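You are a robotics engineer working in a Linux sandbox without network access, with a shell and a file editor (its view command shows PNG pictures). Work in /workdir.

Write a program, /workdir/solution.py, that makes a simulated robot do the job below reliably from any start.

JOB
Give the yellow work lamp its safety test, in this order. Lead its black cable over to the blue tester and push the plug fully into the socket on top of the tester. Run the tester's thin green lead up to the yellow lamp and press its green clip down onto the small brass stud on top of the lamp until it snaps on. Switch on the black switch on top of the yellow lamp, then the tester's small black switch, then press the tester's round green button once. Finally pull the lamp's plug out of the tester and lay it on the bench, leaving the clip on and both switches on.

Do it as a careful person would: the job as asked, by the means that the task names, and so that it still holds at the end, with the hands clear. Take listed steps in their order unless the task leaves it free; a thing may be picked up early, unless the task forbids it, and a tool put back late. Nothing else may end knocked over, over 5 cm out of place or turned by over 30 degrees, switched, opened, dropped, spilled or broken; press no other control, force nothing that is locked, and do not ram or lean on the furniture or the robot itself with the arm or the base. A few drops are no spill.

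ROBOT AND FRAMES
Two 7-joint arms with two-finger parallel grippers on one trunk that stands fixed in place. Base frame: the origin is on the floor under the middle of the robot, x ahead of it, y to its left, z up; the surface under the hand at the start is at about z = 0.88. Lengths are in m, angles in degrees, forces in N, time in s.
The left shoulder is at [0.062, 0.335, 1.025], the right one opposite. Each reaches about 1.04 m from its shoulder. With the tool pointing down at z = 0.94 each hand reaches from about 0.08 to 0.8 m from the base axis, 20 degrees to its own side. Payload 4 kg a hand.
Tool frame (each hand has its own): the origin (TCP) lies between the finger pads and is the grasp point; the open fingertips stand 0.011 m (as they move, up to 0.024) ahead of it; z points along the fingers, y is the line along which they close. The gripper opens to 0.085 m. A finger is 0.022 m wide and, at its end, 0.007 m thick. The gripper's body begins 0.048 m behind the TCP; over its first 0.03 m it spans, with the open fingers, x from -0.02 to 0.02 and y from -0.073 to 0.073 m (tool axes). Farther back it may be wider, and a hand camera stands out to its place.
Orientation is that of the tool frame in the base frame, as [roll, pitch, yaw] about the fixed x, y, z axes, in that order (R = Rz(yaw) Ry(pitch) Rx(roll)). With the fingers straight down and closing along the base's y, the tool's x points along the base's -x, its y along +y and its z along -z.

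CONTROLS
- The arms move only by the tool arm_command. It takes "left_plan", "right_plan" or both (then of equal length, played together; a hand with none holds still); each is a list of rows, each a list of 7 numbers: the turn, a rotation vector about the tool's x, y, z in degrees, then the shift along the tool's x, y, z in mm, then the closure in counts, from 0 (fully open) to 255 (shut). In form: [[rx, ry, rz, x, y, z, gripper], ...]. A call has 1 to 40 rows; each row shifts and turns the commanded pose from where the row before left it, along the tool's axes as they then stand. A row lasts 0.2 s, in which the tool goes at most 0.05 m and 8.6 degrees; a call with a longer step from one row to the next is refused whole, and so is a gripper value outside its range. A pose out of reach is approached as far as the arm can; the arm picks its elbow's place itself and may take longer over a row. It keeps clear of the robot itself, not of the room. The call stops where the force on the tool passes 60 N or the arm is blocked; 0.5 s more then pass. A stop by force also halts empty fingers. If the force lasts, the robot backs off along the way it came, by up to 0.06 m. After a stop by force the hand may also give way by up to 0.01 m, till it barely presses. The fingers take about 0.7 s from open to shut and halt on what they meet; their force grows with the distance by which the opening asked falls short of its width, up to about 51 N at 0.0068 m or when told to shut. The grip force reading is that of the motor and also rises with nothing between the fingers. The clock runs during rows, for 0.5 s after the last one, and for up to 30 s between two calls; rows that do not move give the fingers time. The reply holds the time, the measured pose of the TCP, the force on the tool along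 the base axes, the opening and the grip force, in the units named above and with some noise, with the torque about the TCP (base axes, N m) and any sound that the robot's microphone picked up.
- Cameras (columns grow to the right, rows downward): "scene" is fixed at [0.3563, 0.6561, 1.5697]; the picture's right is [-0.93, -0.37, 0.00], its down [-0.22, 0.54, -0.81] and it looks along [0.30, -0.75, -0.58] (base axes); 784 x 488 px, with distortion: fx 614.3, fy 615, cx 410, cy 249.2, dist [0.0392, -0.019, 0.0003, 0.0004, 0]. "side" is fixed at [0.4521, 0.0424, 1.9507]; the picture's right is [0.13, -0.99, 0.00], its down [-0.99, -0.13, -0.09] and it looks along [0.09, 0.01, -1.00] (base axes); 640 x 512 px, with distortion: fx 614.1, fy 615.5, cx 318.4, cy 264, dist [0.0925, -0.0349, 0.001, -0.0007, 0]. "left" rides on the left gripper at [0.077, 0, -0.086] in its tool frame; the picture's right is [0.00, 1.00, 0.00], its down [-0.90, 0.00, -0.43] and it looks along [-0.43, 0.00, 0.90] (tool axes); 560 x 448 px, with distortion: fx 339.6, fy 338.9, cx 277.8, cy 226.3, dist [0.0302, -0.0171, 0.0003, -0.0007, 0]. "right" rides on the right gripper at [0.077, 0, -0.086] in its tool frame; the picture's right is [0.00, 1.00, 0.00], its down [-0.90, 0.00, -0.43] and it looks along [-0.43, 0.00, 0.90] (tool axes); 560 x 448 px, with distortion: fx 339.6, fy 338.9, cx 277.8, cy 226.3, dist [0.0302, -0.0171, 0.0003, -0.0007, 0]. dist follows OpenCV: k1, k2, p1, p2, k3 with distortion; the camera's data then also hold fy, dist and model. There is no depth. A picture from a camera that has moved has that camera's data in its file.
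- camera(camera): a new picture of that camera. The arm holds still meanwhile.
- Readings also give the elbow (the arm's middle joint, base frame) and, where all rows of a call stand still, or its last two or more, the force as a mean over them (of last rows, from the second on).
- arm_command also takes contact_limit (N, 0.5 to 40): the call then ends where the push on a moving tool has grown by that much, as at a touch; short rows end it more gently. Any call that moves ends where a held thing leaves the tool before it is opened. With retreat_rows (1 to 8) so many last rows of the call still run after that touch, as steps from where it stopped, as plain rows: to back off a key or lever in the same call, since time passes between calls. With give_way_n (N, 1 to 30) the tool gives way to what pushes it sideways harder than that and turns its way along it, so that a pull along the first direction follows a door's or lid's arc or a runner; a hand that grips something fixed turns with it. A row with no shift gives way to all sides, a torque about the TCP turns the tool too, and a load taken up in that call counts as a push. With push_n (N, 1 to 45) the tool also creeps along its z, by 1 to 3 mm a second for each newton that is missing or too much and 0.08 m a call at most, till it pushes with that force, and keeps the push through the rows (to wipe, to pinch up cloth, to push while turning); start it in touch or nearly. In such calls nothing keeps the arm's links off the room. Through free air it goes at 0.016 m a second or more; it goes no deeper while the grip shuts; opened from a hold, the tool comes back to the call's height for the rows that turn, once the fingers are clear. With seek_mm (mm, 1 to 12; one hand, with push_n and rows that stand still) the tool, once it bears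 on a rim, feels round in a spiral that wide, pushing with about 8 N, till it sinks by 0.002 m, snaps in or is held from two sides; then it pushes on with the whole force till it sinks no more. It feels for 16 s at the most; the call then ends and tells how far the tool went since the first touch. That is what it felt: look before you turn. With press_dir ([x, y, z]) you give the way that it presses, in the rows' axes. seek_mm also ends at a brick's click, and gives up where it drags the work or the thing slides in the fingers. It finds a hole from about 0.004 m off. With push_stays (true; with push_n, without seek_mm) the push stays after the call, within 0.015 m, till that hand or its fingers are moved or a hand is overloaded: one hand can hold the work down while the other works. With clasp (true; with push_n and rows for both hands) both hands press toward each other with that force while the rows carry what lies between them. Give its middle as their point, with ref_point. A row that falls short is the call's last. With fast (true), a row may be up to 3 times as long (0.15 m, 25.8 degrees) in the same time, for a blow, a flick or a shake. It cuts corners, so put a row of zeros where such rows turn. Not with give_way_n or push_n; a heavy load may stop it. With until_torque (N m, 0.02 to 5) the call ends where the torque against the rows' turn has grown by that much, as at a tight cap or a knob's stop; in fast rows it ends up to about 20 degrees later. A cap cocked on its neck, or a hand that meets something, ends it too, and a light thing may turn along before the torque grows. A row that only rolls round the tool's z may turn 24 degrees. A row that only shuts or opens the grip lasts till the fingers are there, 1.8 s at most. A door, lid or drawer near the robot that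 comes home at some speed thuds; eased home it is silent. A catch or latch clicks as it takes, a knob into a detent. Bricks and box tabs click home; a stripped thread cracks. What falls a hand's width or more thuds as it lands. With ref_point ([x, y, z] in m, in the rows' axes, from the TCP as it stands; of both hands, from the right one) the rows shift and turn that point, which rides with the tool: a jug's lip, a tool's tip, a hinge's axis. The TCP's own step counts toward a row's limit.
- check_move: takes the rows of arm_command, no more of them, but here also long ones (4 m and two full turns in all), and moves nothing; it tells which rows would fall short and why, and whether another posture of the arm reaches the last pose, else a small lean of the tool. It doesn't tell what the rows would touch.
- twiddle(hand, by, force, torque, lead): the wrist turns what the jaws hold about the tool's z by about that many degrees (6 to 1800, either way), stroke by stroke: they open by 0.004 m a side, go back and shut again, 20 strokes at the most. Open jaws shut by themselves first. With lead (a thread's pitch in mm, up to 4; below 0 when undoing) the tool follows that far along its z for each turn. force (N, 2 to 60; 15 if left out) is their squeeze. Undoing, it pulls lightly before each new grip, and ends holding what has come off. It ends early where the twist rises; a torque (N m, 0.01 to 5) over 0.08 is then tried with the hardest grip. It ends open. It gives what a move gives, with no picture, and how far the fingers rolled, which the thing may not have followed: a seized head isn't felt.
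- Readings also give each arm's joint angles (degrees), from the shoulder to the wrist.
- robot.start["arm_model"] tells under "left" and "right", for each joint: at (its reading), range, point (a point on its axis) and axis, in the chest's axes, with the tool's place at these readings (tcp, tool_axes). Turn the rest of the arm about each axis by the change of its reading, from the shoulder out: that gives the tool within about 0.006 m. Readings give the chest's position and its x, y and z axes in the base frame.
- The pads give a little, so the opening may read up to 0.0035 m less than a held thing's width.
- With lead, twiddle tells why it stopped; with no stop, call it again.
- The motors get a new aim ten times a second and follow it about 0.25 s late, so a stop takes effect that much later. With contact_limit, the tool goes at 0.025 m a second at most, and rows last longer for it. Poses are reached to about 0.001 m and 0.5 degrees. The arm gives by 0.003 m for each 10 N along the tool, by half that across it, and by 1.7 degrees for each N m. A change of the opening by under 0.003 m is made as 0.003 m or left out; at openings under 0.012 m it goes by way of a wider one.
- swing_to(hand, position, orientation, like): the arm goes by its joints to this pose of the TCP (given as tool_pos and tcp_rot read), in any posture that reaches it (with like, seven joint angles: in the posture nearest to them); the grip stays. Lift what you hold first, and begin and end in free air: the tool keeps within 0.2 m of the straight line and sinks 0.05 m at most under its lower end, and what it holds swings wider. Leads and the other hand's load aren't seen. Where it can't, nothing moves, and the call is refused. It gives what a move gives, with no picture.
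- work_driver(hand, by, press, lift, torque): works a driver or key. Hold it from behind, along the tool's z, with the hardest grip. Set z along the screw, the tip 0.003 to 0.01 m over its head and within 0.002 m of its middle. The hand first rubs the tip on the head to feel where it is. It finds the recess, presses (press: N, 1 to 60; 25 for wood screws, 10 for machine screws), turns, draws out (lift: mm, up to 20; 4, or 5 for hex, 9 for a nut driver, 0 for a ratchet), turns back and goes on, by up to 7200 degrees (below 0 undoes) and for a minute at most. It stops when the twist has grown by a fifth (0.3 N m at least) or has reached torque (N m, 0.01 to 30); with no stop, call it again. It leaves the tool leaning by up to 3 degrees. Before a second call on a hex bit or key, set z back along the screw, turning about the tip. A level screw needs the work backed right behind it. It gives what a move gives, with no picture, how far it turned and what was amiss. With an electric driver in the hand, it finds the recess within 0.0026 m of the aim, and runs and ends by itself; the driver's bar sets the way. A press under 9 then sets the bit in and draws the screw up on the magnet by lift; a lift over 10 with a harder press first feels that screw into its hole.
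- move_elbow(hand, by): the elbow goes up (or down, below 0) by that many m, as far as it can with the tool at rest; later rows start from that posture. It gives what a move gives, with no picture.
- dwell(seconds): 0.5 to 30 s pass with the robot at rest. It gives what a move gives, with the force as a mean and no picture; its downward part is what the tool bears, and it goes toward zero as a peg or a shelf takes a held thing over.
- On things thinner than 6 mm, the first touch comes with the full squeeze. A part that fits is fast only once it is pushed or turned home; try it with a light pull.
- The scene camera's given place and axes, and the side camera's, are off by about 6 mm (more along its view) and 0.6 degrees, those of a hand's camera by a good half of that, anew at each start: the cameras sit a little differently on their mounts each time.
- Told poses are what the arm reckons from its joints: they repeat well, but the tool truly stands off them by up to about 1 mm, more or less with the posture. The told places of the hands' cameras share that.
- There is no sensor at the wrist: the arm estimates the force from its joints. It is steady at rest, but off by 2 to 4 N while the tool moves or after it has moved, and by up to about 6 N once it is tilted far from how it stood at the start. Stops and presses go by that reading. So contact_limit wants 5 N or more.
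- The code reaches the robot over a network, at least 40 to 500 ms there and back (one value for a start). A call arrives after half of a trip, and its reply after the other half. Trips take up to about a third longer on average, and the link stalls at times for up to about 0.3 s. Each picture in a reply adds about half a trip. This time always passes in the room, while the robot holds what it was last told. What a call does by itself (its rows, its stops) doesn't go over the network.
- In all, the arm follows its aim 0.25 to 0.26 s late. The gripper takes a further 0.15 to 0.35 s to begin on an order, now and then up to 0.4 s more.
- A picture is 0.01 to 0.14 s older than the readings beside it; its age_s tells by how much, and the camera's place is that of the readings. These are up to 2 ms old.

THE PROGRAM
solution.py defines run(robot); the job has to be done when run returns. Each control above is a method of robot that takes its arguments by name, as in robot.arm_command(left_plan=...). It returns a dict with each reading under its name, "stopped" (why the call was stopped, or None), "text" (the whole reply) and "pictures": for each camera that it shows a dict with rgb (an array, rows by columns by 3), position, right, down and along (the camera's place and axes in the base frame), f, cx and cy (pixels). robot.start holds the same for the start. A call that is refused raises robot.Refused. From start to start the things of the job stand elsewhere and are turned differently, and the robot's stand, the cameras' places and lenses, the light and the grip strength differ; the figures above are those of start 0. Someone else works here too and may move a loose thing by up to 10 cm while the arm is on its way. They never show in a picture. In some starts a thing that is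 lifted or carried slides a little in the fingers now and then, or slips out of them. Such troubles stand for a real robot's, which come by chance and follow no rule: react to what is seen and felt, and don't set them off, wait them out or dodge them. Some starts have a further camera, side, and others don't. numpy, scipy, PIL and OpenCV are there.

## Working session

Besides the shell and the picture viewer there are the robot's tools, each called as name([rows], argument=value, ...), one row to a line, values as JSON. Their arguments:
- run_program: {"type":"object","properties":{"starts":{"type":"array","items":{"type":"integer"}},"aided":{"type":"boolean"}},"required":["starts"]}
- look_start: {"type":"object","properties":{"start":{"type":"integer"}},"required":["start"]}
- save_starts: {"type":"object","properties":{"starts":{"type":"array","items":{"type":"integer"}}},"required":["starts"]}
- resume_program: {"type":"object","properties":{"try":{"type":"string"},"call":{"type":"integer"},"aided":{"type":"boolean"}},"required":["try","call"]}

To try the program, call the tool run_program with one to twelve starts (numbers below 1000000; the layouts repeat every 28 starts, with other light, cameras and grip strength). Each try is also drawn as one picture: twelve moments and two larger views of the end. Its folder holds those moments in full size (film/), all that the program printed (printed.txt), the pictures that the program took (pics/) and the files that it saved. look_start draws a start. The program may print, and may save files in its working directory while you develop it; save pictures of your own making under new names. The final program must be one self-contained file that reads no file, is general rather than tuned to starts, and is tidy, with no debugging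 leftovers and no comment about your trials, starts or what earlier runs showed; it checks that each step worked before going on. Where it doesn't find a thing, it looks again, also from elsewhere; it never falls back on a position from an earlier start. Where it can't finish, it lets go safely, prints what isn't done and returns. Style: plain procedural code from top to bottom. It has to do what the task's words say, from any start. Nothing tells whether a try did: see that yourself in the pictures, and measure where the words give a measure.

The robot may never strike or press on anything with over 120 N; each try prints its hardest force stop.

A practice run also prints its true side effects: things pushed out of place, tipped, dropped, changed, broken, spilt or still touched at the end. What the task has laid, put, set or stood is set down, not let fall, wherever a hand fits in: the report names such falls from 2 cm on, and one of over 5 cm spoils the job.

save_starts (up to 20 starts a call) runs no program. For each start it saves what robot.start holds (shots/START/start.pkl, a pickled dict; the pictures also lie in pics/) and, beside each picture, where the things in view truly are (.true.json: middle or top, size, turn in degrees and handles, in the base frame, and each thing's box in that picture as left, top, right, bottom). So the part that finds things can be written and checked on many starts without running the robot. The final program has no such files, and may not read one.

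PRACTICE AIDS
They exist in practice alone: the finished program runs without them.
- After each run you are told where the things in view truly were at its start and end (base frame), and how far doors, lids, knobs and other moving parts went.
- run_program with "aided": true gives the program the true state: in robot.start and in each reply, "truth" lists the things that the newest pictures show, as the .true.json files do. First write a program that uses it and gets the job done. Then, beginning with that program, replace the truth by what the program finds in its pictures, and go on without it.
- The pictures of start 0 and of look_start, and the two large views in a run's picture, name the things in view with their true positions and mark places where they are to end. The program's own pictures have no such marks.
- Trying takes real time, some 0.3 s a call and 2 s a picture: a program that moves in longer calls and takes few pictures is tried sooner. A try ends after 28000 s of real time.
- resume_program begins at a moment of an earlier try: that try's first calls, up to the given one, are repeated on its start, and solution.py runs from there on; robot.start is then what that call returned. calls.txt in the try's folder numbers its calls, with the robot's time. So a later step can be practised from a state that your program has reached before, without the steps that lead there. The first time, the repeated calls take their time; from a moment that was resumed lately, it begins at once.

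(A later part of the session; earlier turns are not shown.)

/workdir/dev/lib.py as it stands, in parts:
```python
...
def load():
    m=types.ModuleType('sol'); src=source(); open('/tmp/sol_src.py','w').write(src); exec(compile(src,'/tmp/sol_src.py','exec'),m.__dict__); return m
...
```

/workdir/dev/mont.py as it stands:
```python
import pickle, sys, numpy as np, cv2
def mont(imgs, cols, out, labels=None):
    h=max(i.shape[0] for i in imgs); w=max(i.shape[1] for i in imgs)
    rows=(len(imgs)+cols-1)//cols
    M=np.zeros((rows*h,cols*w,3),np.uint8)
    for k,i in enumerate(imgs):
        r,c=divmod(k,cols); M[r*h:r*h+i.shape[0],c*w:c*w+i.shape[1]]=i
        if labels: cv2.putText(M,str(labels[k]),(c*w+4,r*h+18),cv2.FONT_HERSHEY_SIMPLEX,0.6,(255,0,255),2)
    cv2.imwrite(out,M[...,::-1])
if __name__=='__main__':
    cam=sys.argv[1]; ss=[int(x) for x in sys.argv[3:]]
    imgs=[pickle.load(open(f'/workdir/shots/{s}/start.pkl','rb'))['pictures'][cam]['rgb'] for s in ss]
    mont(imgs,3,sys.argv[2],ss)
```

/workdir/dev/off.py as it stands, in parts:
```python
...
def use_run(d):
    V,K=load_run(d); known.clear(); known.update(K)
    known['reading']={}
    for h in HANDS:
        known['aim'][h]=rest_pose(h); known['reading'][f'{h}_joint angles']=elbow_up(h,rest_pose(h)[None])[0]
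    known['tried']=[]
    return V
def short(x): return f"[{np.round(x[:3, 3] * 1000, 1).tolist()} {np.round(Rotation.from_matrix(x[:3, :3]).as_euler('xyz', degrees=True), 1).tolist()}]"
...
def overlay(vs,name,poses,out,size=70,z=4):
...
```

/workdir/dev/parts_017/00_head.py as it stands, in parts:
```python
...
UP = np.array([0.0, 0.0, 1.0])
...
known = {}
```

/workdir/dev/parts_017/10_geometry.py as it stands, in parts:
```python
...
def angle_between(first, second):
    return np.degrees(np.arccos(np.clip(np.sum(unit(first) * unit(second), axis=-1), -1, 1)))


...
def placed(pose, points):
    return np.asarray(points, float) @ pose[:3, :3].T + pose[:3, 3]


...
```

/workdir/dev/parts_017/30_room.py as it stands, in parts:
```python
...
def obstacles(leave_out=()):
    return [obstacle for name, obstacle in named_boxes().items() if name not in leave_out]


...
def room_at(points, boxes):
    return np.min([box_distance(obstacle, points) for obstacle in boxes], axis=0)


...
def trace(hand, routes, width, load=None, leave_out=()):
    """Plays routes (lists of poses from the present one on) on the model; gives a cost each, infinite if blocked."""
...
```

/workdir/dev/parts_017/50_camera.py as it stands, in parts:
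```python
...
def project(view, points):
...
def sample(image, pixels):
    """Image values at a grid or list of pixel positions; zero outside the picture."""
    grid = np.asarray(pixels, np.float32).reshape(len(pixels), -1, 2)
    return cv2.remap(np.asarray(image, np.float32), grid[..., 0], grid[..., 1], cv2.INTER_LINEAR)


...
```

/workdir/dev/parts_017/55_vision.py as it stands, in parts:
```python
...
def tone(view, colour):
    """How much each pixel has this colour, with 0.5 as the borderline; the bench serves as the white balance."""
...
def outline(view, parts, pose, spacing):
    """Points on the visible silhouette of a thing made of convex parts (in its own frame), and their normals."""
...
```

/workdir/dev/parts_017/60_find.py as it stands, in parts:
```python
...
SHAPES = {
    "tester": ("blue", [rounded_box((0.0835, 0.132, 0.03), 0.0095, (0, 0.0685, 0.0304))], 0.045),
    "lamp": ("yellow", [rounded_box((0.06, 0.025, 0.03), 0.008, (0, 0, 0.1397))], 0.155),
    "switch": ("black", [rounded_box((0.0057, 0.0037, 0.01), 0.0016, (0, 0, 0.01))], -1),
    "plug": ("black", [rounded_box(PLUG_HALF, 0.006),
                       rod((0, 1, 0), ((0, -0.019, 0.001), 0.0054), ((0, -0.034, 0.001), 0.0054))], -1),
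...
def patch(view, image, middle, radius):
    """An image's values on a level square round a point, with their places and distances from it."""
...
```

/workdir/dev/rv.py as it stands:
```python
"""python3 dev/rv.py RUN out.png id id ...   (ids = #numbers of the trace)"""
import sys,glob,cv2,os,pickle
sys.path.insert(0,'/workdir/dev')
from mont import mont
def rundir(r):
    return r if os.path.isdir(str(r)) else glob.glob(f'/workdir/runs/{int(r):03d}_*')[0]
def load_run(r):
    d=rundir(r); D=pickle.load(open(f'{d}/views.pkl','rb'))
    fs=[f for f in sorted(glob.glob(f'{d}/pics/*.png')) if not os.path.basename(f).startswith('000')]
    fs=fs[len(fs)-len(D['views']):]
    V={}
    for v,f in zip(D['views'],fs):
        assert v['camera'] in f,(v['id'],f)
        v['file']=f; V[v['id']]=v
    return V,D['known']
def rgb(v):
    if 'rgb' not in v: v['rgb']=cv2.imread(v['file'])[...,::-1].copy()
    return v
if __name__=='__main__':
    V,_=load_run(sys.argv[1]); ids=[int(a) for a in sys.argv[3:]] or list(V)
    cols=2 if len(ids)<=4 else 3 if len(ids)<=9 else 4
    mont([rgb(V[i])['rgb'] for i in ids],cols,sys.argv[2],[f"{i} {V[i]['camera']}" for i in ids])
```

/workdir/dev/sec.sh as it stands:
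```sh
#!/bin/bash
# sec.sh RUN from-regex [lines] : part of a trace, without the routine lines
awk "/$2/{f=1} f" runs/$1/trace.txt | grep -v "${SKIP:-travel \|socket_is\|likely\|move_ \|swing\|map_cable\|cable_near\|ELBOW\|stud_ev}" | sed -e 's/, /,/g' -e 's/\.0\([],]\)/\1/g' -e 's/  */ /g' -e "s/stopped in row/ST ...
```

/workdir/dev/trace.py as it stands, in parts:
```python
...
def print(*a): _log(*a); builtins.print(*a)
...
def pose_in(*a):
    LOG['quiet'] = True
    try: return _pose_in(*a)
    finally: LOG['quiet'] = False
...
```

View /tmp/a.png

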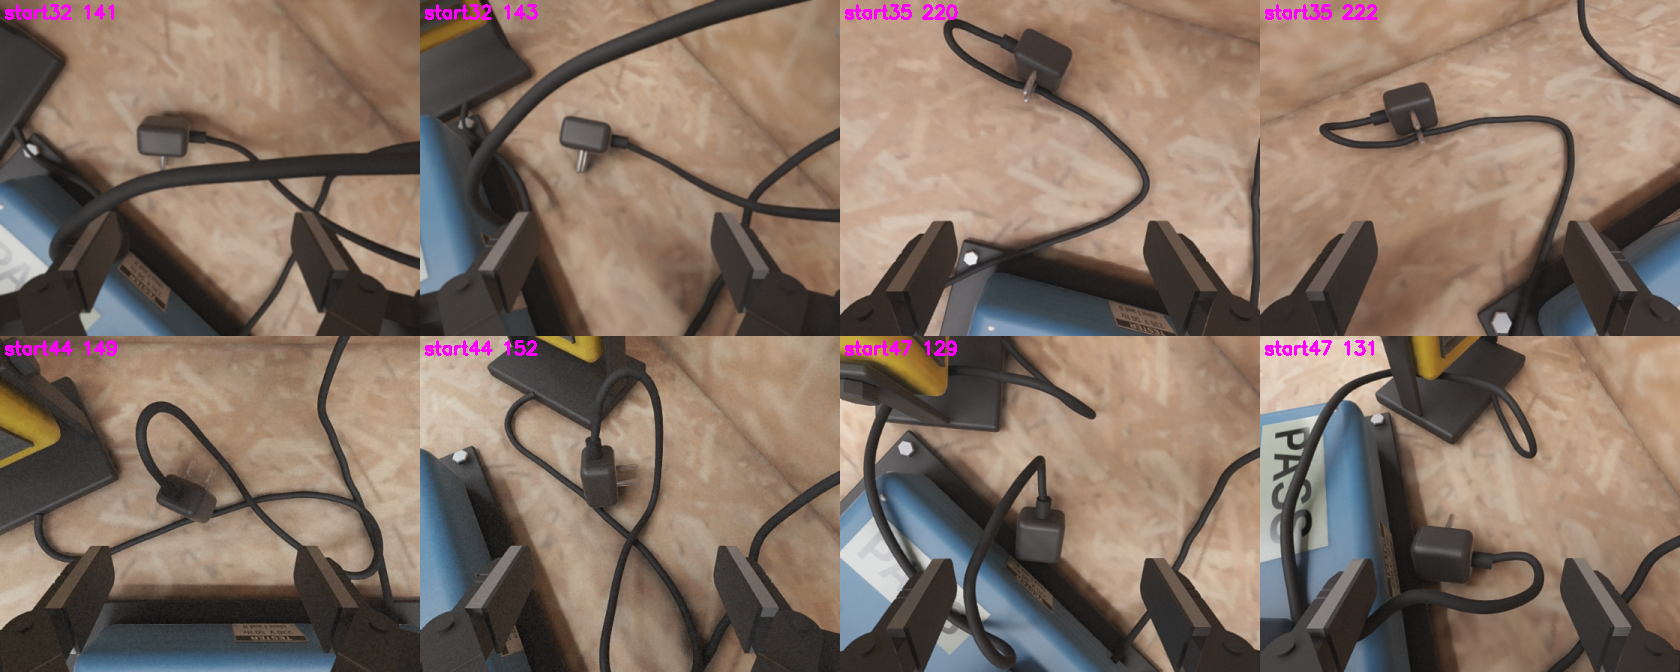

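```bash
cd /workdir && cat dev/off.py; for r in 35:220 44:149 47:129; do SKIP="travel \|socket_is\|move_ \|swing\|ELBOW\|arm_c\|fit \|cable\| pic " W=200 dev/sec.sh 028_start${r%:*} "#${r#*:} pic" 200 | grep "pose_in\|likely_places.*black" | head -9; echo; done
```

```text
import sys,os,pickle; sys.path.insert(0,'/workdir/dev')
import numpy as np
from rv import load_run, rgb
src=''.join(open('/workdir/dev/parts/'+f).read() for f in sorted(os.listdir('/workdir/dev/parts')) if f.endswith('.py')); exec(src)
def use_run(d):
    V,K=load_run(d); known.clear(); known.update(K)
    known['reading']={}
    for h in HANDS:
        known['aim'][h]=rest_pose(h); known['reading'][f'{h}_joint angles']=elbow_up(h,rest_pose(h)[None])[0]
    known['tried']=[]
    return V
def short(x): return f"[{np.round(x[:3, 3] * 1000, 1).tolist()} {np.round(Rotation.from_matrix(x[:3, :3]).as_euler('xyz', degrees=True), 1).tolist()}]"
def why(hand,pose,width,leave=()):
    q=elbow_up(hand,pose[None]); tool,p,_=arm_chain(hand,q); c,r=arm_balls(tool,p,width)
    best=min(((box_distance(b,c)[0]-r).min(),n,int((box_distance(b,c)[0]-r).argmin())) for n,b in named_boxes().items() if n not in leave)
    return f"wrist {np.linalg.norm(pose[:3,3]-WRIST_TO_TCP*pose[:3,2]-shoulder(hand)):.3f} q {np.round(q[0]).astype(int).tolist()} room {best[0]:.3f} {best[1]} ball {best[2]}"
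def overlay(vs,name,poses,out,size=70,z=4):
    rows=[]
    for v in vs:
        c=project(v,poses[0][:3,3]).astype(int); ims=[]
        for im in (v['rgb'],np.repeat((np.clip(tone(v,SHAPES[name][0]),0,1)*255).astype(np.uint8)[...,None],3,2)):
            im=cv2.copyMakeBorder(im,size,size,size,size,0)[c[1]:c[1]+2*size,c[0]:c[0]+2*size]; im=cv2.resize(im,None,fx=z,fy=z,interpolation=cv2.INTER_CUBIC)
            for p,col in zip(poses,((255,0,0),(0,255,0),(0,128,255))):
                pts,_=outline(v,SHAPES[name][1],p,3.0)
                for q in project(v,placed(p,pts)): cv2.circle(im,tuple(((q-c+size+0.5)*z).astype(int)),2,col,-1)
            ims.append(im)
        rows.append(np.vstack(ims))
    cv2.imwrite(out,np.hstack(rows)[...,::-1])
 493.1 likely_places (v220,v222) black [0.898,0.911,0.96,0.989] -> ([[810,5,911] [0,0,0]],[[655,-5,911] [0,0,0]],[[655,-95,911] [0,0,0]])
 493.1 pose_in (v220,v222) plug [0.81,0.005,0.911] -> ([[808,1.2,902.3] [9.4,-0.7,161.6]],0.514) cpu 1.1
 493.1 pose_in (v220,v222) plug [0.655,-0.005,0.911] -> ([[642.6,-2.5,928.6] [-64.1,0.7,111]],0.232) cpu 1.1
 493.1 pose_in (v220,v222) plug [0.655,-0.095,0.911] -> ([[643.7,-106,891.6] [81.7,2.4,-178.5]],0.202) cpu 1.1
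 520.3 likely_places (v225,v226,v228..10) black [0.898,0.911,0.96,0.989] -> ([[810,5,911] [0,0,0]],[[550,350,989] [0,0,0]],[[530,230,911] [0,0,0]]..4) cpu 1.3
 537.6 likely_places (v243,v246) black [0.898,0.911,0.96,0.989] -> ([[815,5,898] [0,0,0]],[[675,-35,898] [0,0,0]],[[795,30,960] [0,0,0]])
 537.6 pose_in (v243,v246) plug [0.815,0.005,0.898] -> ([[808.3,2,902.6] [7.3,-1.6,161.9]],0.455) cpu 1.1
 537.6 pose_in (v243,v246) plug [0.675,-0.035,0.898] -> ([[662.2,-44.3,889.1] [-63,12.5,126.9]],0.351) cpu 1.0
 537.6 pose_in (v243,v246) plug [0.795,0.03,0.96] -> ([[799.2,23,934.1] [92.3,0.4,-100.7]],0.308) cpu 1.0

 322.1 likely_places (v149,v152) black [0.898,0.911,0.96,0.989] -> ([[835,-70,911] [0,0,0]],[[765,-80,960] [0,0,0]],[[830,45,911] [0,0,0]])
 322.1 pose_in (v149,v152) plug [0.835,-0.07,0.911] -> ([[834.4,-70.1,900.2] [89.8,20.9,65.4]],0.435) cpu 1.1
 322.1 pose_in (v149,v152) plug [0.765,-0.08,0.96] -> ([[764.5,-79.8,956.8] [-20.6,87.5,-20.5]],0.345) cpu 1.3
 322.1 pose_in (v149,v152) plug [0.83,0.045,0.911] -> ([[838.1,33.4,932.7] [39.2,-0.5,116.2]],0.272) cpu 1.1
 351.1 likely_places (v156,v157,v159..10) black [0.898,0.911,0.96,0.989] -> ([[840,-70,898] [0,0,0]],[[815,75,911] [0,0,0]],[[835,35,911] [0,0,0]]..4) cpu 1.1
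 366.4 likely_places (v172,v175) black [0.898,0.911,0.96,0.989] -> ([[835,-70,911] [0,0,0]],[[765,-80,960] [0,0,0]],[[825,55,911] [0,0,0]])
 366.4 pose_in (v172,v175) plug [0.835,-0.07,0.911] -> ([[834.5,-69.9,901.4] [-85.5,78.4,-109.3]],0.465) cpu 1.1
 366.4 pose_in (v172,v175) plug [0.765,-0.08,0.96] -> ([[761.3,-75.3,952.7] [42.6,83.5,41.3]],0.330) cpu 1.3
 366.4 pose_in (v172,v175) plug [0.825,0.055,0.911] -> ([[825.1,56.3,915.6] [-1.5,5.8,111.9]],0.181) cpu 1.1

 233.8 likely_places (v129,v131) black [0.898,0.911,0.96,0.989] -> ([[660,-165,960] [0,0,0]],[[730,-20,960] [0,0,0]],[[660,-115,898] [0,0,0]])
 233.8 pose_in (v129,v131) plug [0.66,-0.165,0.96] -> ([[656,-174.5,954.3] [71.9,11,-123.1]],0.181) cpu 1.3
 233.8 pose_in (v129,v131) plug [0.73,-0.02,0.96] -> ([[740.2,-8.8,944.1] [22.6,-3.3,133.5]],0.223) cpu 1.1
 233.8 pose_in (v129,v131) plug [0.66,-0.115,0.898] -> ([[670.5,-109.9,860.1] [-69.7,-11.6,-27.1]],0.243) cpu 1.0
 254.2 likely_places (v133,v134,v136..10) black [0.898,0.911,0.96,0.989] -> ([[675,-120,911] [0,0,0]],[[315,-225,989] [0,0,0]],[[500,-275,898] [0,0,0]]..4) cpu 1.2
 267.9 likely_places (v150,v153) black [0.898,0.911,0.96,0.989] -> ([[670,-120,898] [0,0,0]],[[710,-25,960] [0,0,0]],[[660,-210,898] [0,0,0]])
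 267.9 pose_in (v150,v153) plug [0.67,-0.12,0.898] -> ([[674.8,-121.4,908.3] [-15.1,0.4,131.5]],0.583) cpu 1.1
 267.9 pose_in (v150,v153) plug [0.71,-0.025,0.96] -> ([[710.1,-30.6,976.8] [-65.1,28,66.3]],0.242) cpu 1.1
 267.9 pose_in (v150,v153) plug [0.66,-0.21,0.898] -> ([[656.5,-225.3,877.5] [65.9,9.5,4]],0.214) cpu 1.0
```

```bash
cd /workdir && cat > /tmp/o1.py <<'EOF'
exec(open('/workdir/dev/off.py').read())
outs=[]
for r,ids,pos in (('028_start32',(141,143),(.722,-.015,.9)),('028_start35',(220,222),(.808,.001,.902)),('028_start44',(149,152),(.835,-.07,.902)),('028_start47',(150,153),(.675,-.12,.905))):
    V=use_run('/workdir/runs/'+r); vs=[rgb(V[i]) for i in ids]
    p,s=pose_in(vs,'plug',np.array(pos)); print(r,short(p),s, known['gain'])
    overlay(vs,'plug',[p],'/tmp/o.png',size=55,z=2); outs.append(cv2.imread('/tmp/o.png'))
    for v in vs:
        c=project(v,p[:3,3]).astype(int); print('  rgb',(v['rgb'][c[1]-10:c[1]+10,c[0]-10:c[0]+10].reshape(-1,3).mean(0)*known['gain'][v['camera']]).round())
cv2.imwrite('/tmp/a.png',np.hstack(outs))
EOF
python3 /tmp/o1.py 2>&1 | grep -v Gimbal | cut -c1-250
```

```text
028_start32 [[729.2, -3.6, 893.9] [59.4, 7.9, 131.9]] 0.48277782185589685 {'scene': array([1.1630561, 1.1359959, 1.1600271], dtype=float32), 'side': array([1.0864469, 1.109242 , 1.1278732], dtype=float32), 'left': array([1.171834 , 1.1651317, 1.19558
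  rgb [75. 68. 65.]
  rgb [100.  93.  91.]
028_start35 [[808.0, 1.2, 902.3] [9.4, -0.9, 161.6]] 0.5165510917766744 {'scene': array([1.355372 , 1.2864132, 1.221374 ], dtype=float32), 'side': array([1.2056607, 1.2054065, 1.2184874], dtype=float32), 'left': array([1.1419153, 1.1699554, 1.2093865
  rgb [59. 52. 49.]
  rgb [69. 61. 57.]
028_start44 [[834.3, -69.9, 900.4] [-86.3, 79.6, -109.4]] 0.4426875377403634 {'scene': array([1.0944277, 1.0032852, 0.9510633], dtype=float32), 'side': array([1.0697323, 1.0364218, 1.014329 ], dtype=float32), 'left': array([0.96382004, 0.90635276, 0.
  rgb [37. 31. 29.]
  rgb [64. 56. 53.]
028_start47 [[674.8, -121.4, 908.3] [-15.0, 0.4, 131.5]] 0.5832683608343933 {'scene': array([1.156568 , 1.1283418, 1.1412058], dtype=float32), 'side': array([1.2941728, 1.2725611, 1.2719299], dtype=float32), 'left': array([1.0509452, 1.0833685, 1.124
  rgb [64. 59. 56.]
  rgb [67. 60. 57.]
```

View /tmp/a.png

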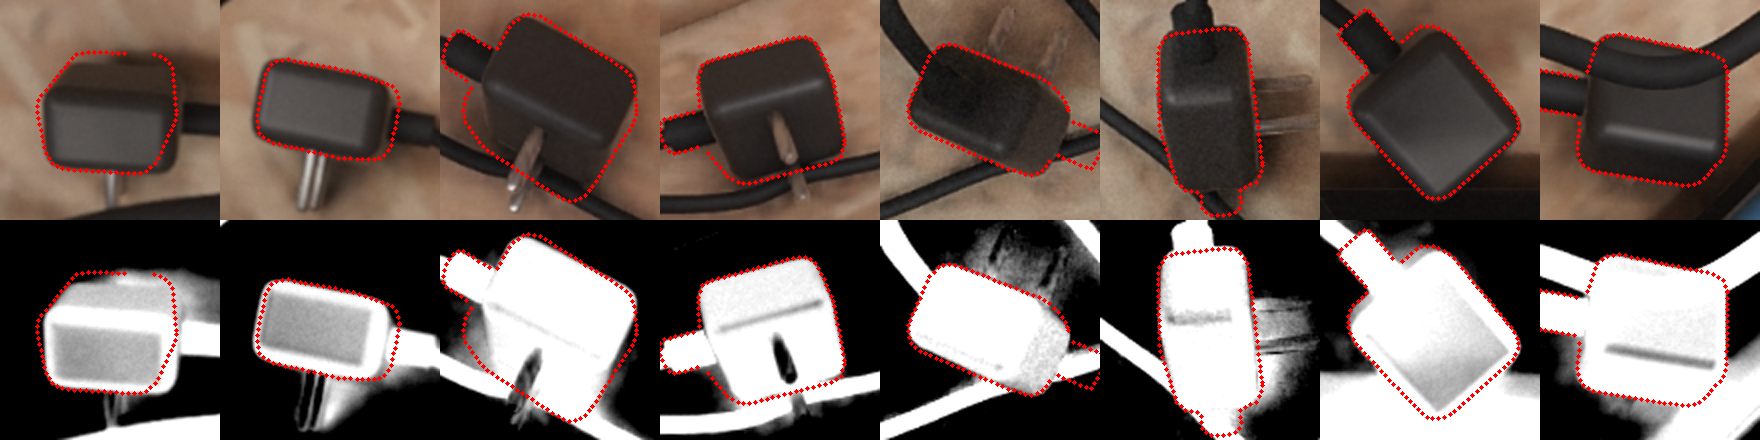

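```bash
cd /workdir && cat > dev/fset.py <<'EOF'
"""collects pose_in cases of all runs: /tmp/fset.pkl"""
import re,glob,pickle,sys,numpy as np
sys.path.insert(0,'/workdir/dev')
from rv import load_run
cases=[]
for d in sorted(glob.glob('/workdir/runs/0[1-9]*_start*')):
    if int(d.split('/')[-1][:3])<13: continue
    try: T=open(d+'/trace.txt').read(); V,K=load_run(d)
    except Exception as e: continue
    for m in re.finditer(r'pose_in \(v(\d+),v(\d+)\) (plug|clip) \[([^]]*)\] -> .*,([\d.]+)\)',T):
        a,b,name=int(m[1]),int(m[2]),m[3]; pos=np.array(eval(m[4]))
        key='yellow task lamp plug' if name=='plug' else 'green earth clip'
        ts=[[t for t in V[i]['truth'] or [] if t['name']==key] for i in (a,b)]
        if ts[0] and ts[1] and np.linalg.norm(np.array(ts[0][0]['centre'])-ts[1][0]['centre'])>0.0015: continue
        t=(ts[0] or ts[1] or [None])[0]
        true=t is not None and np.linalg.norm(np.array(t['centre'])[:2]-pos[:2])<0.03
        cases.append(dict(run=d,ids=(a,b),name=name,pos=pos,true=true,t=t,old=float(m[5])))
pickle.dump(cases,open('/tmp/fset.pkl','wb'))
for n in('plug','clip'):
    for tr in (True,False):
        s=sorted(round(c['old'],2) for c in cases if c['name']==n and c['true']==tr); print(n,tr,len(s),s if len(s)<40 else (s[:26],s[-14:]))
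EOF
python3 dev/fset.py
```

```text
plug True 194 ([0.18, 0.2, 0.26, 0.32, 0.32, 0.33, 0.33, 0.34, 0.35, 0.35, 0.35, 0.37, 0.37, 0.37, 0.37, 0.38, 0.38, 0.38, 0.39, 0.4, 0.4, 0.41, 0.41, 0.41, 0.41, 0.42], [0.89, 0.89, 0.9, 0.9, 0.91, 0.91, 0.91, 0.92, 0.92, 0.92, 0.92, 0.93, 0.93, 0.93])
plug False 242 ([0.09, 0.1, 0.12, 0.12, 0.12, 0.13, 0.14, 0.14, 0.14, 0.15, 0.15, 0.15, 0.15, 0.15, 0.15, 0.16, 0.16, 0.16, 0.16, 0.17, 0.17, 0.17, 0.18, 0.18, 0.18, 0.18], [0.57, 0.59, 0.61, 0.61, 0.62, 0.64, 0.64, 0.64, 0.65, 0.66, 0.67, 0.68, 0.78, 0.8])
clip True 56 ([0.6, 0.7, 0.71, 0.72, 0.75, 0.75, 0.76, 0.76, 0.77, 0.78, 0.78, 0.79, 0.79, 0.8, 0.8, 0.81, 0.81, 0.82, 0.82, 0.82, 0.83, 0.84, 0.84, 0.85, 0.85, 0.85], [0.89, 0.89, 0.89, 0.89, 0.89, 0.89, 0.89, 0.89, 0.9, 0.9, 0.9, 0.91, 0.91, 0.91])
clip False 0 []
```

```bash
cd /workdir && cat > dev/feval.py <<'EOF'
"""python3 dev/feval.py OUT [patch.py] : runs pose_in on the hard cases"""
import warnings; warnings.simplefilter('ignore')
import os; os.environ['OMP_NUM_THREADS']='1'; os.environ['OPENBLAS_NUM_THREADS']='1'
exec(open('/workdir/dev/off.py').read())
cv2.setNumThreads(1)
import time, multiprocessing as mp
if len(sys.argv)>2: exec(open(sys.argv[2]).read())
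C=[c for c in pickle.load(open('/tmp/fset.pkl','rb')) if c['name']=='plug' and c['t'] is not None]
C=[c for i,c in enumerate(C) if (c['true'] and (c['old']<0.72 or i%6==0)) or (not c['true'] and c['old']>0.3)]
def one(c):
    V=use_run(c['run']); known['random']=np.random.default_rng(0); known.pop('plug',None)
    vs=[rgb(V[i]) for i in c['ids']]
    t=time.time(); p,s=pose_in(vs,'plug',c['pos']); t=time.time()-t
    err=np.linalg.norm(placed(p,(0,0,-0.009))-c['t']['centre']); tilt=angle_between(p[:3,2],UP)
    ins=[];outs=[]
    for v in vs:
        pts,n=outline(v,SHAPES['plug'][1],p,3.0)
        if len(pts):
            px=project(v,placed(p,pts))[:,None]+np.array([-3,3])[:,None]*n[:,None]; q=sample(tone(v,'black'),px)>0.5; ins+=list(q[:,0]); outs+=list(q[:,1])
    ins,outs=np.array(ins+[0],bool),np.array(outs+[0],bool)
    return dict(c,pose=p,share=s,err=err,dt=abs(tilt-c['t']['tilt']),time=t,inside=ins.mean(),merged=(ins&outs).mean(),room=room_at(p[:3,3],obstacles(('lamp head','lamp yoke','lamp foot','lamp switch','clip'))))
with mp.Pool(2) as P: R=P.map(one,C,4)
pickle.dump(R,open(sys.argv[1],'wb'))
f=lambda x:' '.join(f'{v:.2f}'[1:] for v in sorted(x))
good=[r for r in R if r['err']<0.004 and r['dt']<12]; near=[r for r in R if r['err']<0.025 and not(r['err']<0.004 and r['dt']<12)]; far=[r for r in R if r['err']>=0.025]
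print(len(R),'time',np.mean([r['time'] for r in R]).round(2))
print('good',len(good),f([r['share'] for r in good])[:200]); print('near',len(near),f([r['share'] for r in near])); print('far',len(far),f([r['share'] for r in far if r['room']>0.005])[-120:])
EOF
time python3 dev/feval.py /tmp/f0.pkl
```

```text
244 time 0.92
good 79 .40 .47 .48 .49 .51 .52 .53 .53 .53 .53 .54 .55 .56 .56 .57 .58 .58 .59 .59 .60 .60 .61 .61 .62 .63 .63 .64 .64 .64 .65 .65 .65 .65 .65 .65 .66 .66 .66 .66 .67 .67 .67 .67 .68 .68 .69 .69 .69 .69 .69 
near 31 .20 .26 .32 .34 .35 .36 .37 .37 .37 .38 .38 .39 .39 .40 .41 .41 .41 .42 .42 .43 .44 .44 .45 .45 .46 .46 .46 .48 .51 .54 .55
far 134  .39 .41 .41 .41 .41 .41 .42 .42 .43 .45 .45 .46 .48 .48 .51 .59 .60 .62 .62 .64 .64 .64 .65 .66 .67 .68 .76 .78 .80 .83
real	2m1.283s
user	3m57.059s
sys	0m0.864s
```

```bash
cd /workdir; ls; ls dev dev/parts runs; wc -l dev/parts/*.py
```

```text
__pycache__
dev
pics
runs
shots
solution.py
start0
dev:
base.py
build.sh
cf.py
dbg.py
ed.py
feval.py
fset.py
geo.py
grips.py
lg.sh
lib.py
model0.py
mont.py
mv.py
off.py
parts
parts_013
parts_016
parts_017
pm.py
res.sh
rv.py
sec.sh
summ.py
t_ik.py
trace.py
x_base.py
x_collect.py
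x_film.py
x_mech.py
x_pull.py
x_push.py
x_tog.py

dev/parts:
00_head.py
10_geometry.py
20_arm.py
30_room.py
40_motion.py
50_camera.py
55_vision.py
60_find.py
70_carry.py
80_steps.py
99_run.py

runs:
003_start0
004_start0
005_start17
006_start17
007_start17
008_start0
009_start0
010_start0
011_start17
012_start0
012_start1
012_start15
012_start23
013_start1
013_start13
013_start15
013_start18
013_start19
013_start20
013_start21
013_start23
013_start26
013_start27
013_start3
013_start8
014_start1
015_start1
016_start1
016_start15
016_start19
016_start2
016_start20
016_start3
016_start4
016_start5
016_start6
016_start7
016_start8
016_start9
017_start10
017_start11
017_start12
017_start14
017_start16
017_start19
017_start20
017_start22
017_start24
017_start25
017_start4
017_start7
018_start19
018_start20
018_start4
019_start7
020_start7
021_start7
022_start7
023_start7
024_start19
025_start19
026_start19
027_start19
028_start32
028_start35
028_start38
028_start39
028_start43
028_start44
028_start47
028_start48
   66 dev/parts/00_head.py
   97 dev/parts/10_geometry.py
   94 dev/parts/20_arm.py
  120 dev/parts/30_room.py
  221 dev/parts/40_motion.py
   80 dev/parts/50_camera.py
  185 dev/parts/55_vision.py
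  323 dev/parts/60_find.py
  265 dev/parts/70_carry.py
  323 dev/parts/80_steps.py
   61 dev/parts/99_run.py
 1835 total
```

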